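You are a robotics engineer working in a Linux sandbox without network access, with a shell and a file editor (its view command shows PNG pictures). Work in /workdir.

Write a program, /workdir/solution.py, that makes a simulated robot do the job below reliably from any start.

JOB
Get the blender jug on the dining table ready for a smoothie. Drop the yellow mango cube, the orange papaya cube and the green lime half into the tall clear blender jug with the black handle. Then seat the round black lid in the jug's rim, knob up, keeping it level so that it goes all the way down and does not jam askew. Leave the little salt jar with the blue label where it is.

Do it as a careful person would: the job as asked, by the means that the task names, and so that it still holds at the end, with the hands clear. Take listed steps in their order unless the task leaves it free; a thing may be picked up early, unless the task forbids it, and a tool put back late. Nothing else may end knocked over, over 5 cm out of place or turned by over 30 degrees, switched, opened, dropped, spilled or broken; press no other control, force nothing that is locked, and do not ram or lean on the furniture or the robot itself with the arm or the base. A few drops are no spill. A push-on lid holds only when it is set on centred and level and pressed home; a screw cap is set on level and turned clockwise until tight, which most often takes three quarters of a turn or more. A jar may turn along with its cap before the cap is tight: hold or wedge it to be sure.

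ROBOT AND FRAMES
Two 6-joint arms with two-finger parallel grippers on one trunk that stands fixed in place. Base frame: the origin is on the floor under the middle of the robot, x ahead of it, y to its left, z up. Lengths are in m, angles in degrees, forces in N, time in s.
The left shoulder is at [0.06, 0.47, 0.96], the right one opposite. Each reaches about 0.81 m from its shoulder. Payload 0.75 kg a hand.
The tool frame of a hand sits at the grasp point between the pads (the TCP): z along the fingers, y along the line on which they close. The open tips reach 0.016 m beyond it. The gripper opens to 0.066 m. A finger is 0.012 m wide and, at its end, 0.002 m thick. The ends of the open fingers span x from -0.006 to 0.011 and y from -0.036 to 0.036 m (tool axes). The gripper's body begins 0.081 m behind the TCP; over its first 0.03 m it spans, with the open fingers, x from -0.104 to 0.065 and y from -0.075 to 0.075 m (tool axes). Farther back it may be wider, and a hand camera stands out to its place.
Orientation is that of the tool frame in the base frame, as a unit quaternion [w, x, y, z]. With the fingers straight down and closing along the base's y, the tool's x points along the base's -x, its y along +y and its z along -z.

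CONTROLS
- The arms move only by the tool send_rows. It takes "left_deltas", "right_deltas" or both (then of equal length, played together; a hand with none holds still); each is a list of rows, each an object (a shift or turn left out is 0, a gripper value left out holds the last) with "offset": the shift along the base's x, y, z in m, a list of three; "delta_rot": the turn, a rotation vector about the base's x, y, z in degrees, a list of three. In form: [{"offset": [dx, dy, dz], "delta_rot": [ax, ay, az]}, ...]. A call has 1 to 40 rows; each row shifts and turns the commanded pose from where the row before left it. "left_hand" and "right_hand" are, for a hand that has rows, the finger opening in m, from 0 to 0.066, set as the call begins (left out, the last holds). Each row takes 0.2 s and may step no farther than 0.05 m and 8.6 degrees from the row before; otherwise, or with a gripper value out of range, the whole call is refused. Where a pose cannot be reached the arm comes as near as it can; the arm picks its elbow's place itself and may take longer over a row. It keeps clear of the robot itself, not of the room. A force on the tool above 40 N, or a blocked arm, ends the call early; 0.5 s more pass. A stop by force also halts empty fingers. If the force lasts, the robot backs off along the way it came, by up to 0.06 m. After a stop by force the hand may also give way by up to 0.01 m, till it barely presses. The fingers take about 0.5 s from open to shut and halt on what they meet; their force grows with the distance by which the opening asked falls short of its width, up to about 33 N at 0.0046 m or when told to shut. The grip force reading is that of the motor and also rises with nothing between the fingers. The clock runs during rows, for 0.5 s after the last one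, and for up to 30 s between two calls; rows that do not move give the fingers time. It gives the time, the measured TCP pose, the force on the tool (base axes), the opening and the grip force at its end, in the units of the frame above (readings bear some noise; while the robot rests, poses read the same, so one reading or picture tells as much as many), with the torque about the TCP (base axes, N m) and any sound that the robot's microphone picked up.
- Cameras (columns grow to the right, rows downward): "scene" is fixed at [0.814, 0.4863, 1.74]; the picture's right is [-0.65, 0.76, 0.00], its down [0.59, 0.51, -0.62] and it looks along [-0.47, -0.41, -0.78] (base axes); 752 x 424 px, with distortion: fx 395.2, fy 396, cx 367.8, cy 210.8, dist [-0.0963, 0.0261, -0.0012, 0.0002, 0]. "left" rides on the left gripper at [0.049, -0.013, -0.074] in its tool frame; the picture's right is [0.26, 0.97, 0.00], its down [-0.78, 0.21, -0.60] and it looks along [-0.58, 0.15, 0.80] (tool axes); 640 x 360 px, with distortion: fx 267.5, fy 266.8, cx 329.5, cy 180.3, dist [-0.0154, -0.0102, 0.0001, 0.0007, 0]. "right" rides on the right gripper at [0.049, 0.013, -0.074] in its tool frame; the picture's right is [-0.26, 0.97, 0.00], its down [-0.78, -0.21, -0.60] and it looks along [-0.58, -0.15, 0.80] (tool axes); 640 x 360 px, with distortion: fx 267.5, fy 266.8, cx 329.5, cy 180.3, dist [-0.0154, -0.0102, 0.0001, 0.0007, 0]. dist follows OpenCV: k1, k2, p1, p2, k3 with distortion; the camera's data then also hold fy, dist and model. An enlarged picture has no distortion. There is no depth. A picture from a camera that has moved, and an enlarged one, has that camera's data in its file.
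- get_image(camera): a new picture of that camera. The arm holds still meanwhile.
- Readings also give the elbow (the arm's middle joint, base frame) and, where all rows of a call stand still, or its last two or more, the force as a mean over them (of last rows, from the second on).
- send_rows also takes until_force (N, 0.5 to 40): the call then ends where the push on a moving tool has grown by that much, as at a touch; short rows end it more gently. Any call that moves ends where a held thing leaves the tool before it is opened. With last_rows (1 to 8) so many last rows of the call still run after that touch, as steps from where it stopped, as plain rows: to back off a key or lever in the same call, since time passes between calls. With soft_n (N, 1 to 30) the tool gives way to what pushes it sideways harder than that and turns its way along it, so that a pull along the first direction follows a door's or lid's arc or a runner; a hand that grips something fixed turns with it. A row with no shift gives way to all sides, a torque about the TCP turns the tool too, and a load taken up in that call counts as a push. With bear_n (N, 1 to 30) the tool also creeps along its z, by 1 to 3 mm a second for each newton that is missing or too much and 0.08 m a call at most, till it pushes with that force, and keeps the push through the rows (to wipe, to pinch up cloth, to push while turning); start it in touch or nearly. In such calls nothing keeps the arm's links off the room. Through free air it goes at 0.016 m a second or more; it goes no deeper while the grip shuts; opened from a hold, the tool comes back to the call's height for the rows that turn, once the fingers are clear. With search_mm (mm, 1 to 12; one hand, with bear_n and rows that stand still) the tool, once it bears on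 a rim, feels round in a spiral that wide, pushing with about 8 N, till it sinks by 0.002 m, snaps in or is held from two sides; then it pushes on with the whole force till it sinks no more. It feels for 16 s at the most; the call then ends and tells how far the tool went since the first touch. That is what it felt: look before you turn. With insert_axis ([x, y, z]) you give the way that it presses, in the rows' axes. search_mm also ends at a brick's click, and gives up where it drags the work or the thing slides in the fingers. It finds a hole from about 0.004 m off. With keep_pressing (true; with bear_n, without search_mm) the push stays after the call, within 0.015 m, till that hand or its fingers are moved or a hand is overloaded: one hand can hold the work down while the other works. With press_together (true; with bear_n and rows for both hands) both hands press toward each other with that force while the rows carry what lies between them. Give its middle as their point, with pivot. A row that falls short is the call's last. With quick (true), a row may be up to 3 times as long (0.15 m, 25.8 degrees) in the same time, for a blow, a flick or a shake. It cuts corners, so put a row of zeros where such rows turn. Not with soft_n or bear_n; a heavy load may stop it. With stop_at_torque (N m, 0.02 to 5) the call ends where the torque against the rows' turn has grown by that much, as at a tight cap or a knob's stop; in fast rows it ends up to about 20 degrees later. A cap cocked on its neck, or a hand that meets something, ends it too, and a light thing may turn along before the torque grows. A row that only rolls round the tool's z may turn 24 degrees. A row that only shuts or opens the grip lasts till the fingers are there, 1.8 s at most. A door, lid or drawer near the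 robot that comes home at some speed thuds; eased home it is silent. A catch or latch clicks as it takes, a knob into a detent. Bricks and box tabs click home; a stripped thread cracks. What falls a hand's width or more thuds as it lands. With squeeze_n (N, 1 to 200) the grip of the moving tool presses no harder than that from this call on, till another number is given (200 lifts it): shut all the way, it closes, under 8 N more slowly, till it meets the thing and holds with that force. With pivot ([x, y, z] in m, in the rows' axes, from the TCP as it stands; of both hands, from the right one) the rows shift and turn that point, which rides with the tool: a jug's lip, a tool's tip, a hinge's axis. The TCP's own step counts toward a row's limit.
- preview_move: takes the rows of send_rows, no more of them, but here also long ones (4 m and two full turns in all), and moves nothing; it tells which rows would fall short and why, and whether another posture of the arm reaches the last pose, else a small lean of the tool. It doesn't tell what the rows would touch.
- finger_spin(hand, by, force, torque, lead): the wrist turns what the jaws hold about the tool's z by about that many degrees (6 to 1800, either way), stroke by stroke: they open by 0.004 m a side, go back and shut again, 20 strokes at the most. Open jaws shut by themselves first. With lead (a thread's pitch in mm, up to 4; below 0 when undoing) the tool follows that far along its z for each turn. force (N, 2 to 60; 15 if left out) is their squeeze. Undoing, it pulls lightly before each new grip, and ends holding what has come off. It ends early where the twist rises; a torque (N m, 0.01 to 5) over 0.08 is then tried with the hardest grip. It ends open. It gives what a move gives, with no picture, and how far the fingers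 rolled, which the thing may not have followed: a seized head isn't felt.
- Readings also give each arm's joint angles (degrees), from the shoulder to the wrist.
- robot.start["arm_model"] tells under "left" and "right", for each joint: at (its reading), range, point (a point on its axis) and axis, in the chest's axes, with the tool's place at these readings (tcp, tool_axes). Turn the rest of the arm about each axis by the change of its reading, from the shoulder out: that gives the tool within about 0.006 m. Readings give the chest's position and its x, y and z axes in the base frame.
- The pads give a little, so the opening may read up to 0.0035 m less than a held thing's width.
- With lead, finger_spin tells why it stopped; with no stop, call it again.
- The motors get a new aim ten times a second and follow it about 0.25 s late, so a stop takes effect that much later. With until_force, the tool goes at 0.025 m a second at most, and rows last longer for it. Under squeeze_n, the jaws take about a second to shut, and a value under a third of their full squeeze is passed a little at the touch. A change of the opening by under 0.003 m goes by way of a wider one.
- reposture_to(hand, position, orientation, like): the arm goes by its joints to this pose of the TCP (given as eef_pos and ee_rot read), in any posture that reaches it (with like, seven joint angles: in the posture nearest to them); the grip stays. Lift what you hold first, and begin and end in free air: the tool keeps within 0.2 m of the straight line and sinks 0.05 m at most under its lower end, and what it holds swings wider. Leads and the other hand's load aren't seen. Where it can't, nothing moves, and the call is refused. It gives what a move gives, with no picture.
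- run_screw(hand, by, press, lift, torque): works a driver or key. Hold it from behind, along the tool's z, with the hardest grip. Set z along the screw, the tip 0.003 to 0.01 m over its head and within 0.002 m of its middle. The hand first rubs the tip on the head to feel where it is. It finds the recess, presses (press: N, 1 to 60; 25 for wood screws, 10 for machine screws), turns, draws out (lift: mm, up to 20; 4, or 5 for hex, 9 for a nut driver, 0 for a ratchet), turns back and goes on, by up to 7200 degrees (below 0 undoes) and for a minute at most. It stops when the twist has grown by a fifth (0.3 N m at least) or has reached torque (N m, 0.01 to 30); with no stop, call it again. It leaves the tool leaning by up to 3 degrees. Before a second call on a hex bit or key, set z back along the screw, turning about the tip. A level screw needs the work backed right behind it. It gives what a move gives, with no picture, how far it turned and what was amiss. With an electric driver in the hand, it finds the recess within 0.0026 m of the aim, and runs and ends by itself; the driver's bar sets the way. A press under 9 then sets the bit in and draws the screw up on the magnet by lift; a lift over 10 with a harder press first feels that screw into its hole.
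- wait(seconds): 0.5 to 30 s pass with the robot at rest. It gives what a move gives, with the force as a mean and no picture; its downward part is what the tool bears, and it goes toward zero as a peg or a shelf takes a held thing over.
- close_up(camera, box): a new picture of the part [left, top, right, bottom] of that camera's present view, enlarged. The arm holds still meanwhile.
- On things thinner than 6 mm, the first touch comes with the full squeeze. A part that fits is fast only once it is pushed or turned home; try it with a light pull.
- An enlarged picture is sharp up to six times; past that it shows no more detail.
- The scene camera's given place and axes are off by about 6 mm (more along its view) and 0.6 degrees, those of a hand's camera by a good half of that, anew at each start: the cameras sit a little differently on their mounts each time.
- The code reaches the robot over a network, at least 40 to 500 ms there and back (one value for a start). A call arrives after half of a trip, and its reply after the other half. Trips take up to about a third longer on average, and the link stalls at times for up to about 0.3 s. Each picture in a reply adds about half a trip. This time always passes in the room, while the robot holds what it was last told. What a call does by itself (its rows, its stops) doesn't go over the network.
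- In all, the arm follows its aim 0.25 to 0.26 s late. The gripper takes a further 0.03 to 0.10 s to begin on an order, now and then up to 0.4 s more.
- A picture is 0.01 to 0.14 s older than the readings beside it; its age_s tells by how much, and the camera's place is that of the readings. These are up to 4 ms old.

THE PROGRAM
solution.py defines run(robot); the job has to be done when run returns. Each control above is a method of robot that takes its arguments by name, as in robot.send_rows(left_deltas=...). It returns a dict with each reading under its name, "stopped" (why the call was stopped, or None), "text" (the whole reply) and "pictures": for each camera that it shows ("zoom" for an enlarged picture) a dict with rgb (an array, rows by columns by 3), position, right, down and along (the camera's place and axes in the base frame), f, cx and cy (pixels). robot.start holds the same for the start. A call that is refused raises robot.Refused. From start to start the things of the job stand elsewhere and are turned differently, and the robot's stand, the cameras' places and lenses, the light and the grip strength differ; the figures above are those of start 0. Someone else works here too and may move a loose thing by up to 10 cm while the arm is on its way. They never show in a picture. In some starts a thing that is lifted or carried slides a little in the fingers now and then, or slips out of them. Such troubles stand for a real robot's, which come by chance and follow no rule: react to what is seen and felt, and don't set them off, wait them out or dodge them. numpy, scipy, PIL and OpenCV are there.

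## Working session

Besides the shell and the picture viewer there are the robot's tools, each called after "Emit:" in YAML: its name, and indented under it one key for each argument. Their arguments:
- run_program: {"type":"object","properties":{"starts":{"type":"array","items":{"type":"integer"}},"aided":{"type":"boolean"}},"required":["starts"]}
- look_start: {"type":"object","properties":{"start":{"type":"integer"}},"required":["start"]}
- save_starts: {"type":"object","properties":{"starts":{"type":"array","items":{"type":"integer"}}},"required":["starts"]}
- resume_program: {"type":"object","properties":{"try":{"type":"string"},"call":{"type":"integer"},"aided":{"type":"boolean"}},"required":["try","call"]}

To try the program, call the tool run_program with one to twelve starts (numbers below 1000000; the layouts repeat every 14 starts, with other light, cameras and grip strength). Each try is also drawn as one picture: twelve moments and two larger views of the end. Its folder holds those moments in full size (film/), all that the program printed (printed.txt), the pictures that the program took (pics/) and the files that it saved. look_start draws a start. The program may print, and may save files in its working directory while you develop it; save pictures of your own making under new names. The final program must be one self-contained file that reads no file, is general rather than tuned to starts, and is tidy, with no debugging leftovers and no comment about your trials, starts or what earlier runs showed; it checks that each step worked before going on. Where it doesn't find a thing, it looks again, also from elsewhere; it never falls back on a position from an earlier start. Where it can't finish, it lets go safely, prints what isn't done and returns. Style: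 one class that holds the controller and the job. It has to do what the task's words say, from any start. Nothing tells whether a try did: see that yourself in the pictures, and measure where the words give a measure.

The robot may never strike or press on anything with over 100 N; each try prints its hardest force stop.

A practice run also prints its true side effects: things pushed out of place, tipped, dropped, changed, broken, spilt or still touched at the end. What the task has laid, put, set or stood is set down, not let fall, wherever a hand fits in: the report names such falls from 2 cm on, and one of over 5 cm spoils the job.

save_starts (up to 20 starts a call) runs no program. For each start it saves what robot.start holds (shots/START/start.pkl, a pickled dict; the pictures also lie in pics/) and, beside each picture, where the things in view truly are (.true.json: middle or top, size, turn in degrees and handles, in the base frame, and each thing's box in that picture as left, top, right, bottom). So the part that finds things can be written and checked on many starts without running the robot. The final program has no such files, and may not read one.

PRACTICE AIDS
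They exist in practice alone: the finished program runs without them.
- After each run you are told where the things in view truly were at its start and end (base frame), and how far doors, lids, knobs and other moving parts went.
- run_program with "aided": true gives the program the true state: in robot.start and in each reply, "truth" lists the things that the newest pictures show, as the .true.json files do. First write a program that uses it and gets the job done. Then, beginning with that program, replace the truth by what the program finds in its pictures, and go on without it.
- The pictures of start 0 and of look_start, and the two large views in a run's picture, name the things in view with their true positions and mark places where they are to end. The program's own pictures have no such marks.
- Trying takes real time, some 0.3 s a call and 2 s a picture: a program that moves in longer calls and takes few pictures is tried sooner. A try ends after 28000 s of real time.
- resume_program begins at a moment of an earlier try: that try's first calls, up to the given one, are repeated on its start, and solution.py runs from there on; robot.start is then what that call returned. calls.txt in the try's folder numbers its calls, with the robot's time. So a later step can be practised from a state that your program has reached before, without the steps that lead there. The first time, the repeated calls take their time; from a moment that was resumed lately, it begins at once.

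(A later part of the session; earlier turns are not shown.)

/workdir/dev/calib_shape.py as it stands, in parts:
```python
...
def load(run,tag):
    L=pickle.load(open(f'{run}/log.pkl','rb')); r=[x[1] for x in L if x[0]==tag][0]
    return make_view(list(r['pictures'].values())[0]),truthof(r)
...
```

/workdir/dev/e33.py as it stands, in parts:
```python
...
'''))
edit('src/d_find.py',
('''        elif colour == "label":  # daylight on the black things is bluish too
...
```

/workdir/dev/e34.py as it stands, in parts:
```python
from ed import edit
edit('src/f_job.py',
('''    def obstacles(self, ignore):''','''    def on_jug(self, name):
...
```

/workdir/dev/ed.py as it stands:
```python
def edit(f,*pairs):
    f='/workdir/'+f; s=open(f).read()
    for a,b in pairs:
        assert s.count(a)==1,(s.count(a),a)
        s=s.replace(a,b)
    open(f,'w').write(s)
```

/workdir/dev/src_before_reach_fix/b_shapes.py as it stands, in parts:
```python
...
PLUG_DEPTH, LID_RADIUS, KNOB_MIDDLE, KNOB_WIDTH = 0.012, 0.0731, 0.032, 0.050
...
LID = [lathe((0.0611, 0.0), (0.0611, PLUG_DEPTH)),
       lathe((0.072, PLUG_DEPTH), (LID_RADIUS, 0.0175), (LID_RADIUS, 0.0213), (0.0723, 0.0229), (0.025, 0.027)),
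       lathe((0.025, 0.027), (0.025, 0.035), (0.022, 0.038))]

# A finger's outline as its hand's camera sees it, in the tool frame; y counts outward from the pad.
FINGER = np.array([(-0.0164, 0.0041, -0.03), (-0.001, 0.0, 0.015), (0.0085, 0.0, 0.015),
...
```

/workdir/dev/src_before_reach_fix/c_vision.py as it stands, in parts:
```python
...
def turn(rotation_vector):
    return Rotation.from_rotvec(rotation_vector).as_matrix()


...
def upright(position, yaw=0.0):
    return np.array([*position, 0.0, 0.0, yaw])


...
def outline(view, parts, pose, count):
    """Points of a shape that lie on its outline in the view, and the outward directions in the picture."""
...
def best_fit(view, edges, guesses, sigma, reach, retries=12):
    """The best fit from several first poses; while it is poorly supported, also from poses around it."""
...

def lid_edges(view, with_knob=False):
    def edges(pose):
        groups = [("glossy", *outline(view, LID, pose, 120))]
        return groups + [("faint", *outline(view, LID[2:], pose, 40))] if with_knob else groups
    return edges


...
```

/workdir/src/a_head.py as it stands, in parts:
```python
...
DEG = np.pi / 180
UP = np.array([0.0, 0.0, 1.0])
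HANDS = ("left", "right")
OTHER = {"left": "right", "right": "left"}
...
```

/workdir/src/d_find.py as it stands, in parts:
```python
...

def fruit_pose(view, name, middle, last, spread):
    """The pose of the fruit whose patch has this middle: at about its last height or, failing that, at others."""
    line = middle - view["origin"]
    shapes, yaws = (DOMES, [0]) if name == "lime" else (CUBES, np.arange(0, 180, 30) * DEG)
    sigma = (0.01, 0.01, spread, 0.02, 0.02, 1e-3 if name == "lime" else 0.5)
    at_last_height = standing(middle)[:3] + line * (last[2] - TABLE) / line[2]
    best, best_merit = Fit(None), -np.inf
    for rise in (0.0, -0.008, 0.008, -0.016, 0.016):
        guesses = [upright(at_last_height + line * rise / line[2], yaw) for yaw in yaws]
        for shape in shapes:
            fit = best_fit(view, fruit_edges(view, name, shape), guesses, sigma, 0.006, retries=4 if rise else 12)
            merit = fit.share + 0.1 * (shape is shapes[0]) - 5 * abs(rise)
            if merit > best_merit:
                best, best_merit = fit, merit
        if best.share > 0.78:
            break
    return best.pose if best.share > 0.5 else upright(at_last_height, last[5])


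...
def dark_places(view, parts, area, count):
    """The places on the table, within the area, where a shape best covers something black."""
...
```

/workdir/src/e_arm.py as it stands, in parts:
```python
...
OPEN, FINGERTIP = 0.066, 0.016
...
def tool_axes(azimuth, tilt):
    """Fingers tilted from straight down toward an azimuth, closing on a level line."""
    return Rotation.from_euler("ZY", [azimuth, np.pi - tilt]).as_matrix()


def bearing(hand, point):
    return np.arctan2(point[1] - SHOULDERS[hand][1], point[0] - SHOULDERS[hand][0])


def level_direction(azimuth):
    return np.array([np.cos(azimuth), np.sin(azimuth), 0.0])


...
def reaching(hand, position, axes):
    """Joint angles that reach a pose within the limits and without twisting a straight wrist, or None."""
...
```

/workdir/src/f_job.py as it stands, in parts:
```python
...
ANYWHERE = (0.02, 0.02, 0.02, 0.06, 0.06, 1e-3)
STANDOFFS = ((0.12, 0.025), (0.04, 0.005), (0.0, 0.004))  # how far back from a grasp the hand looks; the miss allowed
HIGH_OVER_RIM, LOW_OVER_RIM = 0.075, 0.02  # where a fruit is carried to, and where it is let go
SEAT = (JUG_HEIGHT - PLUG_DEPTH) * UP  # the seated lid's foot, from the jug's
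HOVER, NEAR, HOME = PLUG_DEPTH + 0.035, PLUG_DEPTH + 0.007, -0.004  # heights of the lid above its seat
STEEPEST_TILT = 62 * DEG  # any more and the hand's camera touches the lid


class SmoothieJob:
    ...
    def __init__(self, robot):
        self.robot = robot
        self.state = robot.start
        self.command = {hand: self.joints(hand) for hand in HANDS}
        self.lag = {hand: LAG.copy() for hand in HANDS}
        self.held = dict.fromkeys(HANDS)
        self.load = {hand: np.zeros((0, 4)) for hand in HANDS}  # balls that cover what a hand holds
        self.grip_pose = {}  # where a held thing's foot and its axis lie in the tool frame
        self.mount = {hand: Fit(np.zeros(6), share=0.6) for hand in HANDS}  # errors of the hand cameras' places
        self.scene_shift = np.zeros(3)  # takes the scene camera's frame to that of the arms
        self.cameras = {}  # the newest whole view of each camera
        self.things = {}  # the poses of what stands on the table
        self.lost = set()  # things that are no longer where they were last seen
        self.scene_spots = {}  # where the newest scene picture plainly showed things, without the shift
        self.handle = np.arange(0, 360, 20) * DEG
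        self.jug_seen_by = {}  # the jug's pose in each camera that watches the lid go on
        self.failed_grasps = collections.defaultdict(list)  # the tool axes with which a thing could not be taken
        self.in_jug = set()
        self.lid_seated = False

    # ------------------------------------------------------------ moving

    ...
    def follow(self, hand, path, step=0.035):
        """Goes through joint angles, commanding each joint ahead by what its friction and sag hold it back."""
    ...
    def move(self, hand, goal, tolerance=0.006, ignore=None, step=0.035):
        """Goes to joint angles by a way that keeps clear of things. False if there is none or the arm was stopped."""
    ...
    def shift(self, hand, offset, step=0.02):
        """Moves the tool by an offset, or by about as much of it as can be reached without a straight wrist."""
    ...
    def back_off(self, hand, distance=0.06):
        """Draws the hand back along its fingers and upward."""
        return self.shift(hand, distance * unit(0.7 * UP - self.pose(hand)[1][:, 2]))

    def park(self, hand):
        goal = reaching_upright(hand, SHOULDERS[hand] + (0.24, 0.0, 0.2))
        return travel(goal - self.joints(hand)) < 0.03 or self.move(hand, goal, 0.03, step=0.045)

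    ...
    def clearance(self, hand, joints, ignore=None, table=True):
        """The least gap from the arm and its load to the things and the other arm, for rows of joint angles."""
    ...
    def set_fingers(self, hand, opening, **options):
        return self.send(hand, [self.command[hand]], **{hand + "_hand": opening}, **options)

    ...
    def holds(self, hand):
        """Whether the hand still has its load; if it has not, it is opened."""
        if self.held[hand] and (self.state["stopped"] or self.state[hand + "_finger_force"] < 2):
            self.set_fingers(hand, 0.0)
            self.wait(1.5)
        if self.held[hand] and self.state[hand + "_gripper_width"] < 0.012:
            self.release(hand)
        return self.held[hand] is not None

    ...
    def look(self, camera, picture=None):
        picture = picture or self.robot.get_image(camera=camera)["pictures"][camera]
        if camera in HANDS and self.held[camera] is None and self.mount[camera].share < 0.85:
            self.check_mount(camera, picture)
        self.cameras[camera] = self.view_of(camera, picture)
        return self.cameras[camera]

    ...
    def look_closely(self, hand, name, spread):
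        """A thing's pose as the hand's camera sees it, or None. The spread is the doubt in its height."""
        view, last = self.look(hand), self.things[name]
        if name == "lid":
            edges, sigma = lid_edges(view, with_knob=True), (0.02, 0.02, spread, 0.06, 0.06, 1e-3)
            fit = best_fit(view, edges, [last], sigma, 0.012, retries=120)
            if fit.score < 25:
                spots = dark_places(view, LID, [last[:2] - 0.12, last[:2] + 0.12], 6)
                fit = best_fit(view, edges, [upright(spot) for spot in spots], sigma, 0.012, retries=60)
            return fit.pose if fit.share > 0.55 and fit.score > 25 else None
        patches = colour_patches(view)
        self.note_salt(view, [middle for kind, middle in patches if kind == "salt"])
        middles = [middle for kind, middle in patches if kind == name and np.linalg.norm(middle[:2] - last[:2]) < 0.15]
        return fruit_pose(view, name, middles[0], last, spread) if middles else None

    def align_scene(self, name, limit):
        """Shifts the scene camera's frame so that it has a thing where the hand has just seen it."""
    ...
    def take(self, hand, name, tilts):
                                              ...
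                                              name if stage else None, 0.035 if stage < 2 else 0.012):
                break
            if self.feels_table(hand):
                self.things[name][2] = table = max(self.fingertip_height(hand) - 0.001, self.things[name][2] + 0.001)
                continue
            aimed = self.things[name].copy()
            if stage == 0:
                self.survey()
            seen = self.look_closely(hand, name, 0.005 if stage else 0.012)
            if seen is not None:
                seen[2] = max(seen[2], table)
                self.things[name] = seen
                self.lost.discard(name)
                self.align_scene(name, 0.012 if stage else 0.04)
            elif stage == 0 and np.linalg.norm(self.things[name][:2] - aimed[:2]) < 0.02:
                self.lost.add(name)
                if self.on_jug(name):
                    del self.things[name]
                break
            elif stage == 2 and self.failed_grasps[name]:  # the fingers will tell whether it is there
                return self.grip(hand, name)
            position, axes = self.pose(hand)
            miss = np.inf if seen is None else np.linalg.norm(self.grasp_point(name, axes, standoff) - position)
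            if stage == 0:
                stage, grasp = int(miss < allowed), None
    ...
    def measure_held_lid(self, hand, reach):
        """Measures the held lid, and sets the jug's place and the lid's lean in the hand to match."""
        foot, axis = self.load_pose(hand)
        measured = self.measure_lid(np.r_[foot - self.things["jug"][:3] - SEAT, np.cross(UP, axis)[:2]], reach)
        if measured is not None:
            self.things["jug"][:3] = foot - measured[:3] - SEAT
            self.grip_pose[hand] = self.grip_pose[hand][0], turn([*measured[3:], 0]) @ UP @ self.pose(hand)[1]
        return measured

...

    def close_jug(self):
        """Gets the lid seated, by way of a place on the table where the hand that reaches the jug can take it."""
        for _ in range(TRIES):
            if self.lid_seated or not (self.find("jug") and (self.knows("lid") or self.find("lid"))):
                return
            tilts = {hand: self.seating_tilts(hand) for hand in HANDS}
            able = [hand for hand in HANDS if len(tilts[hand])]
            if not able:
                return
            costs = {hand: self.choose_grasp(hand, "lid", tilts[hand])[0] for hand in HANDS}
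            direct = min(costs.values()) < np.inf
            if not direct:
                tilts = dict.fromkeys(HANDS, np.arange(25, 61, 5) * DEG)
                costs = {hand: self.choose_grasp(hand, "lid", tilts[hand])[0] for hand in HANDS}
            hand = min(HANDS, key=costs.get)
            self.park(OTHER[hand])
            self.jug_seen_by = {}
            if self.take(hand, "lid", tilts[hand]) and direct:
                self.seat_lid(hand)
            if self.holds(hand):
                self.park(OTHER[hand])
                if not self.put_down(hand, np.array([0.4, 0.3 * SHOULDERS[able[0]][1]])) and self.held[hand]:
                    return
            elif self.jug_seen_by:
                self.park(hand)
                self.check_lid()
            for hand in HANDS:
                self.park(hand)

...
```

```bash
cd /workdir/dev; cp -r ../src src_before_flip; python3 - <<'E'
from ed import edit
edit('src/b_shapes.py',
('''(0.022, 0.038))]
''','''(0.022, 0.038))]
UPTURNED_LID = [part * (1, 1, -1) + UP * 0.038 for part in LID]
'''))
edit('src/c_vision.py',
('''def lid_edges(view, with_knob=False):
    def edges(pose):
        groups = [("glossy", *outline(view, LID, pose, 120))]
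''','''def lid_edges(view, parts=LID, with_knob=False):
    def edges(pose):
        groups = [("glossy", *outline(view, parts, pose, 120))]
'''))
edit('src/d_find.py',
('''def fruit_pose(view, name, middle, last, spread):''','''def lid_pose(view, last, spread):
    """The lid's pose near its last one, or None. A wide spread also has the table around it searched."""
    edges, sigma = lid_edges(view, with_knob=True), (*spread, 0.06, 0.06, 1e-3)
    fit = best_fit(view, edges, [last], sigma, 0.012, retries=120)
    if fit.score < 25 and spread[0] > 0.01:
        spots = dark_places(view, LID, [last[:2] - 0.12, last[:2] + 0.12], 6)
        fit = best_fit(view, edges, [upright(spot) for spot in spots], sigma, 0.012, retries=60)
    return fit.pose if fit.share > 0.55 and fit.score > 25 else None


def upturned_lid_pose(view, last, margin):
    """The pose of the lid lying on its knob, if that fits the view better by a margin than knob up; else None."""
    knob_up, knob_down = (best_fit(view, lid_edges(view, parts), [last], (0.02, 0.02, 0.012, 0.06, 0.06, 1e-3),
                                   0.012, retries=60) for parts in (LID, UPTURNED_LID))
    return knob_down.pose if knob_down.share > 0.68 and knob_down.score > margin * knob_up.score else None


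def fruit_pose(view, name, middle, last, spread):'''),
('''    sigma = (0.01, 0.01, spread, 0.02''','''    sigma = (0.01, 0.01, spread[2], 0.02'''))
edit('src/f_job.py',
('''# how far back from a grasp the hand looks; the miss allowed
''','''# how far back from a grasp the hand looks; the miss allowed
SPREADS = ((0.02, 0.02, 0.012), (0.02, 0.02, 0.005), (0.004, 0.004, 0.004))  # the doubt in a place at those looks
'''),
('''STEEPEST_TILT = 62 * DEG  # any more and the hand's camera touches the lid
''','''STEEPEST_TILT = 62 * DEG  # any more and the hand's camera touches the lid
SCOOP_TILT, LAY_TILT, SCOOP_DEPTH = 58 * DEG, 66 * DEG, 0.026  # for turning the lid over by its edge
'''),
('''        self.lid_seated = False

''','''        self.lid_seated = self.lid_fell = self.lid_upturned = False

'''),
('''        """A thing's pose as the hand's camera sees it, or None. The spread is the doubt in its height."""
        view, last = self.look(hand), self.things[name]
        if name == "lid":
            edges, sigma = lid_edges(view, with_knob=True), (0.02, 0.02, spread, 0.06, 0.06, 1e-3)
            fit = best_fit(view, edges, [last], sigma, 0.012, retries=120)
            if fit.score < 25:
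                spots = dark_places(view, LID, [last[:2] - 0.12, last[:2] + 0.12], 6)
                fit = best_fit(view, edges, [upright(spot) for spot in spots], sigma, 0.012, retries=60)
            return fit.pose if fit.share > 0.55 and fit.score > 25 else None
''','''        """A thing's pose as the hand's camera sees it, or None. Notes whether a lid that fell lies on its knob."""
        view, last = self.look(hand), self.things[name]
        if name == "lid":
            upturned = upturned_lid_pose(view, last, 1.15) if self.lid_fell and spread == SPREADS[0] else None
            self.lid_upturned = upturned is not None
            return upturned if self.lid_upturned else lid_pose(view, last, spread)
'''),
('''self.look_closely(hand, name, 0.005 if stage else 0.012)''','''self.look_closely(hand, name, SPREADS[stage])'''),
('''                self.align_scene(name, 0.012 if stage else 0.04)
''','''                self.align_scene(name, 0.012 if stage else 0.04)
                if self.lid_upturned:
                    return False
'''),
('''        if self.held[hand] and self.state[hand + "_gripper_width"] < 0.012:
''','''        if self.held[hand] and self.state[hand + "_gripper_width"] < 0.012:
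            self.lid_fell |= self.held[hand] == "lid"
'''),
('''        if measured is not None:
            self.things["lid"] = np.r_''','''        if measured is not None and measured[2] > -0.02:
            self.things["lid"] = np.r_'''),
('''    def close_jug(self):''','''    def at_edge(self, hand, foot, side, tilt, point, offset):
        """Joint angles with one finger over the other that bring a tool point to a lid's foot plus (ahead, up)."""
        azimuth = bearing(hand, foot)
        axes = tool_axes(azimuth, tilt) @ turn(side * 90 * DEG * UP)
        place_of_point = foot + offset[0] * level_direction(azimuth) + offset[1] * UP
        return reaching(hand, place_of_point - axes @ (0.004, -side * point[0], point[1]), axes)

    def scooping(self, hand, side):
        """Joint angles that look at the upturned lid, slide the lower finger under its edge, and raise the edge."""
        lower_tip, edge = (OPEN / 2 + 0.002, FINGERTIP), -LID_RADIUS
        offsets = ((edge - 0.06, 0.05), (edge - 0.015, 0.008), (edge, 0.004), (edge + SCOOP_DEPTH, 0.004),
                   (edge + SCOOP_DEPTH + 0.004, 0.024), (edge + SCOOP_DEPTH + 0.013, 0.043))
        return [self.at_edge(hand, self.things["lid"][:3], side, SCOOP_TILT, lower_tip, offset) for offset in offsets]

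    def scoop_room(self, hand, side):
        path = self.scooping(hand, side)
        return -1 if any(joints is None for joints in path) else self.clearance(hand, path, "lid", table=False).min()

    def scoop_lid(self, hand, side):
        """Pinches the upturned lid by its edge and lifts it. False if that fails."""
        for _ in range(2):
            if not self.move(hand, self.scooping(hand, side)[0], 0.003):
                return False
            seen = upturned_lid_pose(self.look(hand), self.things["lid"], 1.0)
            if seen is None:
                return False
            self.things["lid"] = seen
        if self.scoop_room(hand, side) < 0:
            return False
        path = self.scooping(hand, side)
        if self.move(hand, path[1], 0.002, "lid", 0.015) and self.follow(hand, path[2:], 0.006):
            self.set_fingers(hand, 0.0, squeeze_n=200)
            del self.things["lid"]
            middle = np.array([0.004, 0.0, FINGERTIP - SCOOP_DEPTH + LID_RADIUS])
            self.held[hand] = "lid"
            self.load[hand] = np.array([(*(middle + 0.056 * np.array([np.cos(a), 0, np.sin(a)])), 0.02)
                                        for a in np.arange(0, 360, 30) * DEG])
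            self.grip_pose[hand] = middle + (0, side * 0.012, 0), np.array([0.0, -side, 0.0])
            self.shift(hand, 0.05 * UP, 0.015)
        if not self.holds(hand):
            self.back_off(hand)
        return self.held[hand] is not None

    def turn_lid_over(self):
        """Scoops the upturned lid up, rolls the hand half round, and eases the lid down where it lay."""
        hand, side = max(itertools.product(HANDS, (1, -1)), key=lambda way: min(self.scoop_room(*way), 0.05))
        self.park(OTHER[hand])
        self.lid_upturned = False
        if self.scoop_room(hand, side) < 0.005:
            return
        foot = self.things["lid"]
        if not self.scoop_lid(hand, side):
            return
    def close_jug(self):'''))
E
grep -n "def turn_lid_over" -A12 ../src/f_job.py | head -20
```

```text
832:    def turn_lid_over(self):
833-        """Scoops the upturned lid up, rolls the hand half round, and eases the lid down where it lay."""
834-        hand, side = max(itertools.product(HANDS, (1, -1)), key=lambda way: min(self.scoop_room(*way), 0.05))
835-        self.park(OTHER[hand])
836-        self.lid_upturned = False
837-        if self.scoop_room(hand, side) < 0.005:
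838-            return
839-        foot = self.things["lid"]
840-        if not self.scoop_lid(hand, side):
841-            return
842-    def close_jug(self):
843-        """Gets the lid seated, by way of a place on the table where the hand that reaches the jug can take it."""
844-        for _ in range(TRIES):
```

```bash
cd /workdir; ls; ls dev | head -100; wc -l dev/src/*.py src/*.py 2>/dev/null; cat dev/build.sh
```

```text
dev
pics
runs
shots
solution.py
src
start0
base.py
build.sh
calib_finger.py
calib_finger2.py
calib_shape.py
cam.py
data.py
e30.py
e31.py
e32.py
e33.py
e34.py
e35.py
ed.py
explore1.py
explore2.py
explore3.py
explore4.py
faults.py
fric.py
lib.py
lidcases.pkl
replay.py
show.py
src_before_flip
src_before_reach_fix
t1.py
t10.py
t11.py
t12.py
t13.py
t14.py
t15.py
t16.py
t17.py
t18.py
t19.py
t2.py
t20.py
t21.py
t22.py
t23.py
t24.py
t25.py
t26.py
t27.py
t28.py
t29.py
t3.py
t30.py
t31.py
t32.py
t33.py
t34.py
t35.py
t36.py
t4.py
t5.py
t6.py
t7.py
t8.py
t9.py
tail.py
   24 src/a_head.py
   39 src/b_shapes.py
  218 src/c_vision.py
  166 src/d_find.py
  123 src/e_arm.py
  902 src/f_job.py
 1472 total
#!/bin/bash
cd /workdir; cat src/[a-y]_*.py > solution.py
[ "$1" = final ] || cat dev/tail.py >> solution.py
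python3 -m py_compile solution.py && wc -l solution.py; rm -rf __pycache__
```

```bash
cd /workdir; cat src/a_head.py src/b_shapes.py src/c_vision.py src/d_find.py
```

```text
"""Drops mango, papaya and lime into the blender jug and seats its lid.

The scene camera finds the things. Every grasp is then steered by the hand's
own camera, and the lid is steered into the rim by the other hand's camera and
the scene camera, each of which measures the lid against the jug in one picture.
Lengths are in metres and angles in radians.
"""
import collections
import contextlib
import heapq
import itertools

import cv2
import numpy as np
from scipy.spatial.transform import Rotation

DEG = np.pi / 180
UP = np.array([0.0, 0.0, 1.0])
HANDS = ("left", "right")
OTHER = {"left": "right", "right": "left"}
FRUITS = ("mango", "papaya", "lime")
HUES = {"mango": (27, 62), "papaya": (4, 27), "lime": (70, 135)}  # degrees, with the table taken as grey
LEAST_BRIGHTNESS = {"mango": 0.75, "papaya": 0.75, "lime": 0.5, "salt": 0.3}  # as a share of the table's


# ---------------------------------------------------------------- shapes

def lathe(*profile, steps=72):
    """Points of a round part, from (radius, height) pairs."""
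    a = np.arange(steps) * 2 * np.pi / steps
    return np.vstack([np.c_[r * np.cos(a), r * np.sin(a), np.full(steps, z)] for r, z in profile])


def rounded_box(size, radius):
    """Points of a box with round edges that stands on the origin."""
    ball = np.array([d for d in itertools.product((-1, 0, 1), repeat=3) if any(d)], float)
    ball *= radius / np.linalg.norm(ball, axis=1)[:, None]
    corners = np.array(list(itertools.product((-1, 1), repeat=3))) * (np.array(size) / 2 - radius)
    return (corners[:, None] + ball).reshape(-1, 3) + UP * size[2] / 2


TABLE = 0.82  # nominal height; every close look measures it anew
WORK_AREA = np.array([[0.21, -0.45], [0.85, 0.58]])  # the part of the table that the arms can serve
JUG_HEIGHT, JUG_RADIUS, FOOT_HEIGHT = 0.205, 0.0692, 0.0326
PLUG_DEPTH, LID_RADIUS, KNOB_MIDDLE, KNOB_WIDTH = 0.012, 0.0731, 0.032, 0.050
JAR_HEIGHT, JAR_RADIUS = 0.085, 0.022
CUBES = [rounded_box(np.roll((0.028, 0.025, 0.022), k), 0.003) for k in range(3)]  # on each of its faces
DOME = lathe(*[(0.027 * np.cos(a), 0.027 * np.sin(a)) for a in np.arange(0, 90, 10) * DEG], steps=36)
DOMES = [DOME, DOME * (1, 1, -1) + UP * 0.027]  # cut side down and up
JAR_BODY = lathe(*[(0.016, z) for z in (0.015, 0.025, 0.035, 0.045, 0.055)], steps=12)
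FOOT = lathe((0.0505, 0.0), (0.0505, FOOT_HEIGHT))
GLASS = lathe((0.0508, FOOT_HEIGHT), (0.061, 0.058), (JUG_RADIUS, JUG_HEIGHT))
RIM = lathe((0.069, JUG_HEIGHT))
HANDLE = np.array([(0.078, 0.177), (0.09, 0.177), (0.103, 0.173), (0.11, 0.16), (0.11, 0.145), (0.11, 0.13),
                   (0.11, 0.115), (0.108, 0.1), (0.098, 0.088), (0.086, 0.082), (0.074, 0.078)])  # radius, height
LID = [lathe((0.0611, 0.0), (0.0611, PLUG_DEPTH)),
       lathe((0.072, PLUG_DEPTH), (LID_RADIUS, 0.0175), (LID_RADIUS, 0.0213), (0.0723, 0.0229), (0.025, 0.027)),
       lathe((0.025, 0.027), (0.025, 0.035), (0.022, 0.038))]
UPTURNED_LID = [part * (1, 1, -1) + UP * 0.038 for part in LID]

# A finger's outline as its hand's camera sees it, in the tool frame; y counts outward from the pad.
FINGER = np.array([(-0.0164, 0.0041, -0.03), (-0.001, 0.0, 0.015), (0.0085, 0.0, 0.015),
                   (0.0085, 0.002, 0.015), (0.0176, 0.0218, -0.03)])

# ---------------------------------------------------------------- pictures

# A pose fitted to a picture, with the share and the number of its edge points that were found there.
Fit = collections.namedtuple("Fit", "pose covariance share found score", defaults=(None, 0.0, 0, 0.0))


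def unit(v):
    return v / np.linalg.norm(v, axis=-1, keepdims=True)


def turn(rotation_vector):
    return Rotation.from_rotvec(rotation_vector).as_matrix()


def place(pose, points):
    """Points of a shape in the base frame. A pose is a position, a lean about x and y, and a yaw."""
    return points @ (turn([pose[3], pose[4], 0]) @ turn(UP * pose[5])).T + pose[:3]


def upright(position, yaw=0.0):
    return np.array([*position, 0.0, 0.0, yaw])


def make_view(picture):
    """A picture with its camera. 'hidden' marks the pixels that the robot itself covers."""
    u, _, v = np.linalg.svd(np.array([picture["right"], picture["down"], picture["along"]], float).T)
    rgb = np.asarray(picture["rgb"], np.float32)
    return {"rgb": rgb, "origin": np.array(picture["position"], float), "axes": u @ v,
            "f": np.array([picture["f"], picture.get("fy", picture["f"])], float),
            "centre": np.array([picture["cx"], picture["cy"]], float),
            "dist": np.array(picture.get("dist", np.zeros(5)), float),
            "log": np.log(cv2.GaussianBlur(rgb, (0, 0), 0.8) + 20),
            "hidden": np.zeros(rgb.shape[:2], np.uint8)}


def depth(view, points):
    return (points - view["origin"]) @ view["axes"][:, 2]


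def project(view, points):
    p = (points - view["origin"]) @ view["axes"]
    x, y = np.moveaxis(p[..., :2] / np.maximum(p[..., 2:], 1e-3), -1, 0)
    k1, k2, p1, p2, k3 = view["dist"]
    r2 = np.minimum(x * x + y * y, 2.5)
    radial = 1 + r2 * (k1 + r2 * (k2 + r2 * k3))
    xy = np.clip(x * y, -1.5, 1.5)
    bent = np.stack([x * radial + 2 * p1 * xy + p2 * (r2 + 2 * np.minimum(x * x, r2)),
                     y * radial + 2 * p2 * xy + p1 * (r2 + 2 * np.minimum(y * y, r2))], -1)
    return bent * view["f"] + view["centre"]


def sight_line(view, pixel):
    normalised = ((np.array(pixel, float) - view["centre"]) / view["f"]).reshape(1, 1, 2)
    return unit(view["axes"] @ [*cv2.undistortPoints(normalised, np.eye(3), view["dist"]).ravel(), 1.0])


def on_level(view, pixel, height):
    """Where a pixel's line of sight meets a level plane, or None."""
    line = sight_line(view, pixel)
    return view["origin"] + line * (height - view["origin"][2]) / line[2] if line[2] < -0.05 else None


def pixel_size(view, point):
    return max(depth(view, point), 0.03) / view["f"][0]


def sample(image, pixels):
    """Interpolated values at an array of rows by columns of pixel places."""
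    return cv2.remap(image, np.clip(pixels, -1e4, 1e4).astype(np.float32), None, cv2.INTER_LINEAR,
                     borderMode=cv2.BORDER_REPLICATE)


def visible(view, pixels, border=2):
    height, width = view["hidden"].shape
    u, v = np.moveaxis(np.rint(np.clip(pixels, -1e4, 1e4)).astype(int), -1, 0)
    inside = (u >= border) & (u < width - border) & (v >= border) & (v < height - border)
    return inside & (view["hidden"][np.clip(v, 0, height - 1), np.clip(u, 0, width - 1)] == 0)


def paint(view, mask, points, grow=0):
    """Fills the convex outline of the points into the mask."""
    points = points[depth(view, points) > 0.005]
    if len(points) >= 3:
        hull = cv2.convexHull(np.clip(project(view, points), -5000, 5000).astype(np.int32))
        cv2.fillConvexPoly(mask, hull, 1)
        if grow:
            cv2.polylines(mask, [hull], True, 1, 2 * int(grow) + 1)
    return mask


def outline(view, parts, pose, count):
    """Points of a shape that lie on its outline in the view, and the outward directions in the picture."""
    hulls = []
    for part in parts:
        part = part[depth(view, place(pose, part)) > 0.005]
        if len(part) >= 3:
            seen = (place(pose, part) - view["origin"]) @ view["axes"]
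            ring = part[cv2.convexHull((1e3 * seen[:, :2] / seen[:, 2:]).astype(np.float32), returnPoints=False)[:, 0]]
            hulls.append((ring, project(view, place(pose, ring))))
    points, normals = [np.zeros((0, 3))], [np.zeros((0, 2))]
    for i, (ring, pixels) in enumerate(hulls):
        sides = np.roll(pixels, -1, 0) - pixels
        lengths = np.clip(np.linalg.norm(sides, axis=1), 1e-6, view["rgb"].shape[0])
        at = np.interp((np.arange(count) + 0.5) / count * lengths.sum(), np.r_[0, np.cumsum(lengths)],
                       np.arange(len(ring) + 1))
        side = at.astype(int)
        on_ring = ring[side] + (np.roll(ring, -1, 0) - ring)[side] * (at - side)[:, None]
        free = np.ones(count, bool)
        for _, other in hulls[:i] + hulls[i + 1:]:
            other = other.astype(np.float32)
            free &= [cv2.pointPolygonTest(other, tuple(p), False) < 0 for p in project(view, place(pose, on_ring))]
        points.append(on_ring[free])
        normals.append(unit(sides[side][free] @ [[0, -1], [1, 0]] + 1e-9))
    return np.vstack(points), np.vstack(normals)


def edge_strength(view, kind, pixels, normals, reach):
    """How well each place along each normal shows an edge of that kind, from 0 to about 1."""
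    steps = np.arange(-reach - 1, reach + 2)
    along = normals @ [[0, 1], [-1, 0]]
    spots = pixels[:, None] + steps[:, None] * normals[:, None]
    spread = (-4, -2, 0, 2, 4) if kind == "faint" else (-1, 0, 1)
    profile = np.mean([sample(view["log"], spots + k * along[:, None]) for k in spread], axis=0)
    slope = profile[:, 2:] - profile[:, :-2]
    if kind == "black":
        strength = slope.mean(-1) / 0.25
    elif kind == "glossy":  # black, but it may mirror a window
        strength = np.hypot(np.maximum(slope.mean(-1) / 0.25, -slope.mean(-1) / 0.4),
                            np.maximum(slope[..., 0] - slope[..., 2], 0) / 0.1)
    elif kind == "faint":
        strength = np.hypot(slope.mean(-1) / 0.06, (slope[..., 0] - slope[..., 1]) / 0.025)
    else:
        strength = (slope[..., 2] - slope[..., 1 if kind == "lime" else 0]) / 0.3
    return np.log1p(np.maximum(strength, 0)) * visible(view, spots[:, 1:-1])


def fit_edges(view, edges, pose, prior, sigma, reach):
    """Refines a pose till the shape's edges lie on the picture's.

    edges(pose) lists (kind, points, normals); prior is the pose expected, sigma the spread of each of
    its numbers and reach the farthest that an edge is sought.
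    """
    stiffness = np.diag(1 / np.square(sigma))
    for span in np.rint(np.geomspace(max(reach / pixel_size(view, pose[:3]), 4), 3, 5)).astype(int):
        groups = edges(pose)
        points, normals = (np.vstack([g[k] for g in groups]) for k in (1, 2))
        group = np.repeat(np.arange(len(groups)), [len(g[1]) for g in groups])
        pixels = project(view, place(pose, points))
        shown = visible(view, pixels)
        if shown.sum() < 8:
            return Fit(pose)
        strength = np.vstack([edge_strength(view, g[0], pixels[group == i], g[2], span)
                              for i, g in enumerate(groups) if len(g[1])])
        jacobian = np.stack([((project(view, place(pose + 1e-5 * e, points)) - pixels) * normals).sum(1) / 1e-5
                             for e in np.eye(6)], 1)
        before, middle, after = strength[:, :-2], strength[:, 1:-1], strength[:, 2:]
        peak = (middle >= before) & (middle > after) & (middle > 0.15) & shown[:, None]
        offsets = np.arange(1 - span, span) + (after - before) / np.maximum(2 * (2 * middle - before - after), 1e-6)
        step, rows = np.zeros(6), np.arange(len(points))
        for width in np.geomspace(span * 0.7, max(span * 0.25, 1.0), 4):
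            miss = offsets - (jacobian @ step)[:, None]
            best = np.argmax(peak * middle / (1 + (miss / width) ** 2), axis=1)
            weight = peak[rows, best] * np.minimum(middle[rows, best], 1) / (1 + (miss[rows, best] / width) ** 2) ** 2
            weighted = jacobian.T * weight / (2 * width) ** 2
            covariance = np.linalg.inv(weighted @ jacobian + stiffness)
            step = covariance @ (weighted @ np.where(weight > 0, offsets[rows, best], 0) + stiffness @ (prior - pose))
        pose = pose + step
    found = peak[rows, best] & (np.abs(miss[rows, best]) < 1.5) & (middle[rows, best] > 0.3)
    share = found.sum() / (shown.sum() + 5)
    return Fit(pose, covariance, share, found.sum(), share ** 2 * np.minimum(middle[rows, best], 1.5)[found].sum())


def best_fit(view, edges, guesses, sigma, reach, retries=12):
    """The best fit from several first poses; while it is poorly supported, also from poses around it."""
    fits = [(fit_edges(view, edges, guess, guess, sigma, reach), guess) for guess in guesses]
    if not fits:
        return Fit(None)
    best, prior = max(fits, key=lambda pair: pair[0].score)
    for k, scatter in enumerate(np.random.default_rng(0).normal(size=(retries, 6)) * sigma):
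        if best.share >= 0.8:
            break
        start = prior + 0.7 * scatter if k % 2 else best.pose + 0.35 * scatter
        best = max(best, fit_edges(view, edges, start, prior, sigma, reach), key=lambda fit: fit.score)
    return best


def lid_edges(view, parts=LID, with_knob=False):
    def edges(pose):
        groups = [("glossy", *outline(view, parts, pose, 120))]
        return groups + [("faint", *outline(view, LID[2:], pose, 40))] if with_knob else groups
    return edges


def jug_edges(view):
    return lambda pose: [("black", *outline(view, [FOOT], pose, 60)), ("faint", *outline(view, [GLASS], pose, 120)),
                         ("faint", *outline(view, [RIM], pose, 60))]


def fruit_edges(view, name, shape):
    return lambda pose: [(name, *outline(view, [shape], pose, 60))]


def finger_outline(side, opening):
    return (FINGER + (0, opening / 2, 0)) * (1, side, 1)


def finger_edges(view, opening):
    """The fingers' edges, for a view whose camera is given in the tool frame."""
    groups = []
    for side in (1, -1):
        corners = finger_outline(side, opening)
        for k, count in ((0, 14), (1, 5), (3, 14)):
            edge = corners[k + 1] - corners[k]
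            points = corners[k] + np.linspace(0.12, 0.88, count)[:, None] * edge
            along = project(view, points + 0.01 * edge) - project(view, points)
            groups.append(("black", points, unit(along @ [[0, -1], [1, 0]]) * side))
    return lambda pose: groups


# ---------------------------------------------------------------- finding things

def in_work_area(points):
    return np.all((points[..., :2] > WORK_AREA[0]) & (points[..., :2] < WORK_AREA[1]), axis=-1)


def relative_colours(view):
    """The picture divided by the table's colour in it, or None where too little of the table shows."""
    height, width = view["hidden"].shape
    pixels = np.stack(np.meshgrid(np.arange(4, width, 8), np.arange(4, height, 8)), -1).reshape(-1, 2)
    lines = np.c_[(pixels - view["centre"]) / view["f"], np.ones(len(pixels))] @ view["axes"].T
    hits = view["origin"] + lines * (TABLE - view["origin"][2]) / np.minimum(lines[:, 2:], -1e-3)
    pixels = pixels[in_work_area(hits) & visible(view, pixels)]
    if len(pixels) < 40:
        return None
    colours = view["rgb"][pixels[:, 1], pixels[:, 0]]
    low, high = np.percentile(colours.sum(1), [40, 85])
    table = np.median(colours[(colours.sum(1) >= low) & (colours.sum(1) <= high)], axis=0) + 1
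    return (cv2.GaussianBlur(view["rgb"], (0, 0), 0.7) / table).astype(np.float32)


def true_area(view, pixel_count, point):
    """The area, square to the line of sight, of a patch of pixels that shows something at a point."""
    return pixel_count * pixel_size(view, point) ** 2 * depth(view, point) / np.linalg.norm(point - view["origin"])


def is_salt_cap(view, relative, pixel, pixel_count, brightness):
    """Whether a yellow patch is the salt jar's cap, which is duller than the mango and has blue and white under it."""
    top = on_level(view, pixel, TABLE + JAR_HEIGHT)
    if top is None:
        return False
    pixels = project(view, JAR_BODY + [*top[:2], TABLE])
    red, _, blue = sample(relative, pixels[None])[0].T
    shown = visible(view, pixels)
    label = shown & ((blue > 1.5 * red) & (blue > 0.5) | (blue > red) & (blue > 1.45))
    may_be_as_large = true_area(view, pixel_count, top) > 6e-4 or not visible(view, pixel, border=10)
    bluish = np.where(shown, (blue > 1.15 * red) & (blue > 0.45), may_be_as_large)
    return label.mean() > 0.15 or (bluish.mean() > 0.12 and brightness < 1.33)


def colour_patches(view, least_saturation=0.5):
    """The names and middles of the coloured things in the work area, the largest first."""
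    relative = relative_colours(view)
    if relative is None:
        return []
    hue, saturation, value = cv2.split(cv2.cvtColor(relative, cv2.COLOR_RGB2HSV))
    patches = []
    for colour, (low, high) in HUES.items():
        vivid = (saturation > least_saturation) & (value > 0.33)
        if colour == "lime":  # its cut side is pale
            vivid |= (saturation > 0.17) & (value > 1.25)
        mask = (vivid & (hue > low) & (hue <= high)).astype(np.uint8)
        count, labels, stats, middles = cv2.connectedComponentsWithStats(
            cv2.morphologyEx(mask, cv2.MORPH_OPEN, np.ones((3, 3))))
        for k in range(1, count):
            spot, pixel_count = on_level(view, middles[k], TABLE + 0.011), stats[k, cv2.CC_STAT_AREA]
            area = 0.0 if spot is None else true_area(view, pixel_count, spot)
            if not 1.5e-4 < area < 4e-3 or np.mean(saturation[labels == k] > least_saturation) < 0.05:
                continue
            name, brightness = colour, np.percentile(value[labels == k], 85)
            if colour == "mango" and is_salt_cap(view, relative, middles[k], pixel_count, brightness):
                name, spot = "salt", on_level(view, middles[k], TABLE + JAR_HEIGHT - 0.006)
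            if in_work_area(spot) and brightness > LEAST_BRIGHTNESS[name]:
                patches.append((area, name, spot))
    return [patch[1:] for patch in sorted(patches, key=lambda patch: -patch[0])]


def held_fruit(view, name, near):
    """Where a picture shows a fruit that is held near a point, or None. The fingers may cut it into pieces."""
    relative, (low, high) = relative_colours(view), HUES[name]
    if relative is None:
        return None
    hue, saturation, value = cv2.split(cv2.cvtColor(relative, cv2.COLOR_RGB2HSV))
    pixels = np.argwhere((hue > low) & (hue <= high) & (saturation > 0.6) & (value > 0.45))[:, ::-1]
    pixels = pixels[np.linalg.norm(pixels - project(view, near), axis=1) * pixel_size(view, near) < 0.055]
    if true_area(view, len(pixels), near) < 6e-5:
        return None
    middle, radius = cv2.minEnclosingCircle(pixels.astype(np.float32))
    return on_level(view, middle, near[2]) if 0.009 < radius * pixel_size(view, near) < 0.034 else None


def standing(point, yaw=0.0):
    """The pose of a thing that stands on the table under a point."""
    return upright([*point[:2], TABLE], yaw)


def lid_pose(view, last, spread):
    """The lid's pose near its last one, or None. A wide spread also has the table around it searched."""
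    edges, sigma = lid_edges(view, with_knob=True), (*spread, 0.06, 0.06, 1e-3)
    fit = best_fit(view, edges, [last], sigma, 0.012, retries=120)
    if fit.score < 25 and spread[0] > 0.01:
        spots = dark_places(view, LID, [last[:2] - 0.12, last[:2] + 0.12], 6)
        fit = best_fit(view, edges, [upright(spot) for spot in spots], sigma, 0.012, retries=60)
    return fit.pose if fit.share > 0.55 and fit.score > 25 else None


def upturned_lid_pose(view, last, margin):
    """The pose of the lid lying on its knob, if that fits the view better by a margin than knob up; else None."""
    knob_up, knob_down = (best_fit(view, lid_edges(view, parts), [last], (0.02, 0.02, 0.012, 0.06, 0.06, 1e-3),
                                   0.012, retries=60) for parts in (LID, UPTURNED_LID))
    return knob_down.pose if knob_down.share > 0.68 and knob_down.score > margin * knob_up.score else None


def fruit_pose(view, name, middle, last, spread):
    """The pose of the fruit whose patch has this middle: at about its last height or, failing that, at others."""
    line = middle - view["origin"]
    shapes, yaws = (DOMES, [0]) if name == "lime" else (CUBES, np.arange(0, 180, 30) * DEG)
    sigma = (0.01, 0.01, spread[2], 0.02, 0.02, 1e-3 if name == "lime" else 0.5)
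    at_last_height = standing(middle)[:3] + line * (last[2] - TABLE) / line[2]
    best, best_merit = Fit(None), -np.inf
    for rise in (0.0, -0.008, 0.008, -0.016, 0.016):
        guesses = [upright(at_last_height + line * rise / line[2], yaw) for yaw in yaws]
        for shape in shapes:
            fit = best_fit(view, fruit_edges(view, name, shape), guesses, sigma, 0.006, retries=4 if rise else 12)
            merit = fit.share + 0.1 * (shape is shapes[0]) - 5 * abs(rise)
            if merit > best_merit:
                best, best_merit = fit, merit
        if best.share > 0.78:
            break
    return best.pose if best.share > 0.5 else upright(at_last_height, last[5])


def is_in_jug(view, point, jug):
    """Whether the line of sight through a point passes the bottom of the jug's inside."""
    line = point - view["origin"]
    inside = view["origin"] + line * (jug[2] + FOOT_HEIGHT + 0.015 - view["origin"][2]) / line[2]
    return np.linalg.norm(inside[:2] - jug[:2]) < 0.058


def dark_places(view, parts, area, count):
    """The places on the table, within the area, where a shape best covers something black."""
    grey = view["log"].mean(-1)
    shifts = np.array([(x, y, 0.0) for x in range(-6, 6) for y in range(-6, 6)]) * 0.01
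    scores, spots = [], []
    for middle in itertools.product(*[np.arange(low + 0.06, high + 0.06, 0.12) for low, high in np.transpose(area)]):
        pose = upright([*middle, TABLE])
        if depth(view, pose[:3]) > 0.05:
            points, normals = outline(view, parts, pose, 40)
            pixels = project(view, place(pose, points) + shifts[:, None])
            across = normals * 0.008 / pixel_size(view, pose[:3])
            contrast = np.clip((sample(grey, pixels + across) - sample(grey, pixels - across)) / 0.4, -0.5, 1)
            scores.extend((contrast * visible(view, pixels)).mean(1))
            spots.extend(pose[:3] + shifts)
    best = []
    for k in np.argsort(scores)[::-1]:
        if len(best) == count or scores[k] < 0.1:
            break
        if all(np.linalg.norm(spots[k] - other) > 0.025 for other in best):
            best.append(spots[k])
    return best


def handle_directions(view, pose):
    """The directions from the jug's axis in which the picture shows, or may hide, the black handle."""
    yaws = np.arange(0, 360, 6) * DEG
    points = np.stack([np.outer(np.cos(yaws), HANDLE[:, 0]), np.outer(np.sin(yaws), HANDLE[:, 0]),
                       np.tile(HANDLE[:, 1], (len(yaws), 1))], -1)
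    pixels = project(view, place(pose, points))
    across = unit(np.gradient(pixels, axis=1) + 1e-9) @ [[0, 1], [-1, 0]] / pixel_size(view, pose[:3])
    grey = view["log"].mean(-1)
    middle = np.min([sample(grey, pixels + k * across) for k in (-0.003, 0, 0.003)], axis=0)
    ridge = np.minimum(sample(grey, pixels + 0.016 * across), sample(grey, pixels - 0.016 * across)) - middle
    score = np.where(visible(view, pixels), np.clip(ridge / 0.3, 0, 1), 0.5).mean(1)
    return yaws[score > score.max() - 0.15] if score.max() > 0.4 else yaws
```

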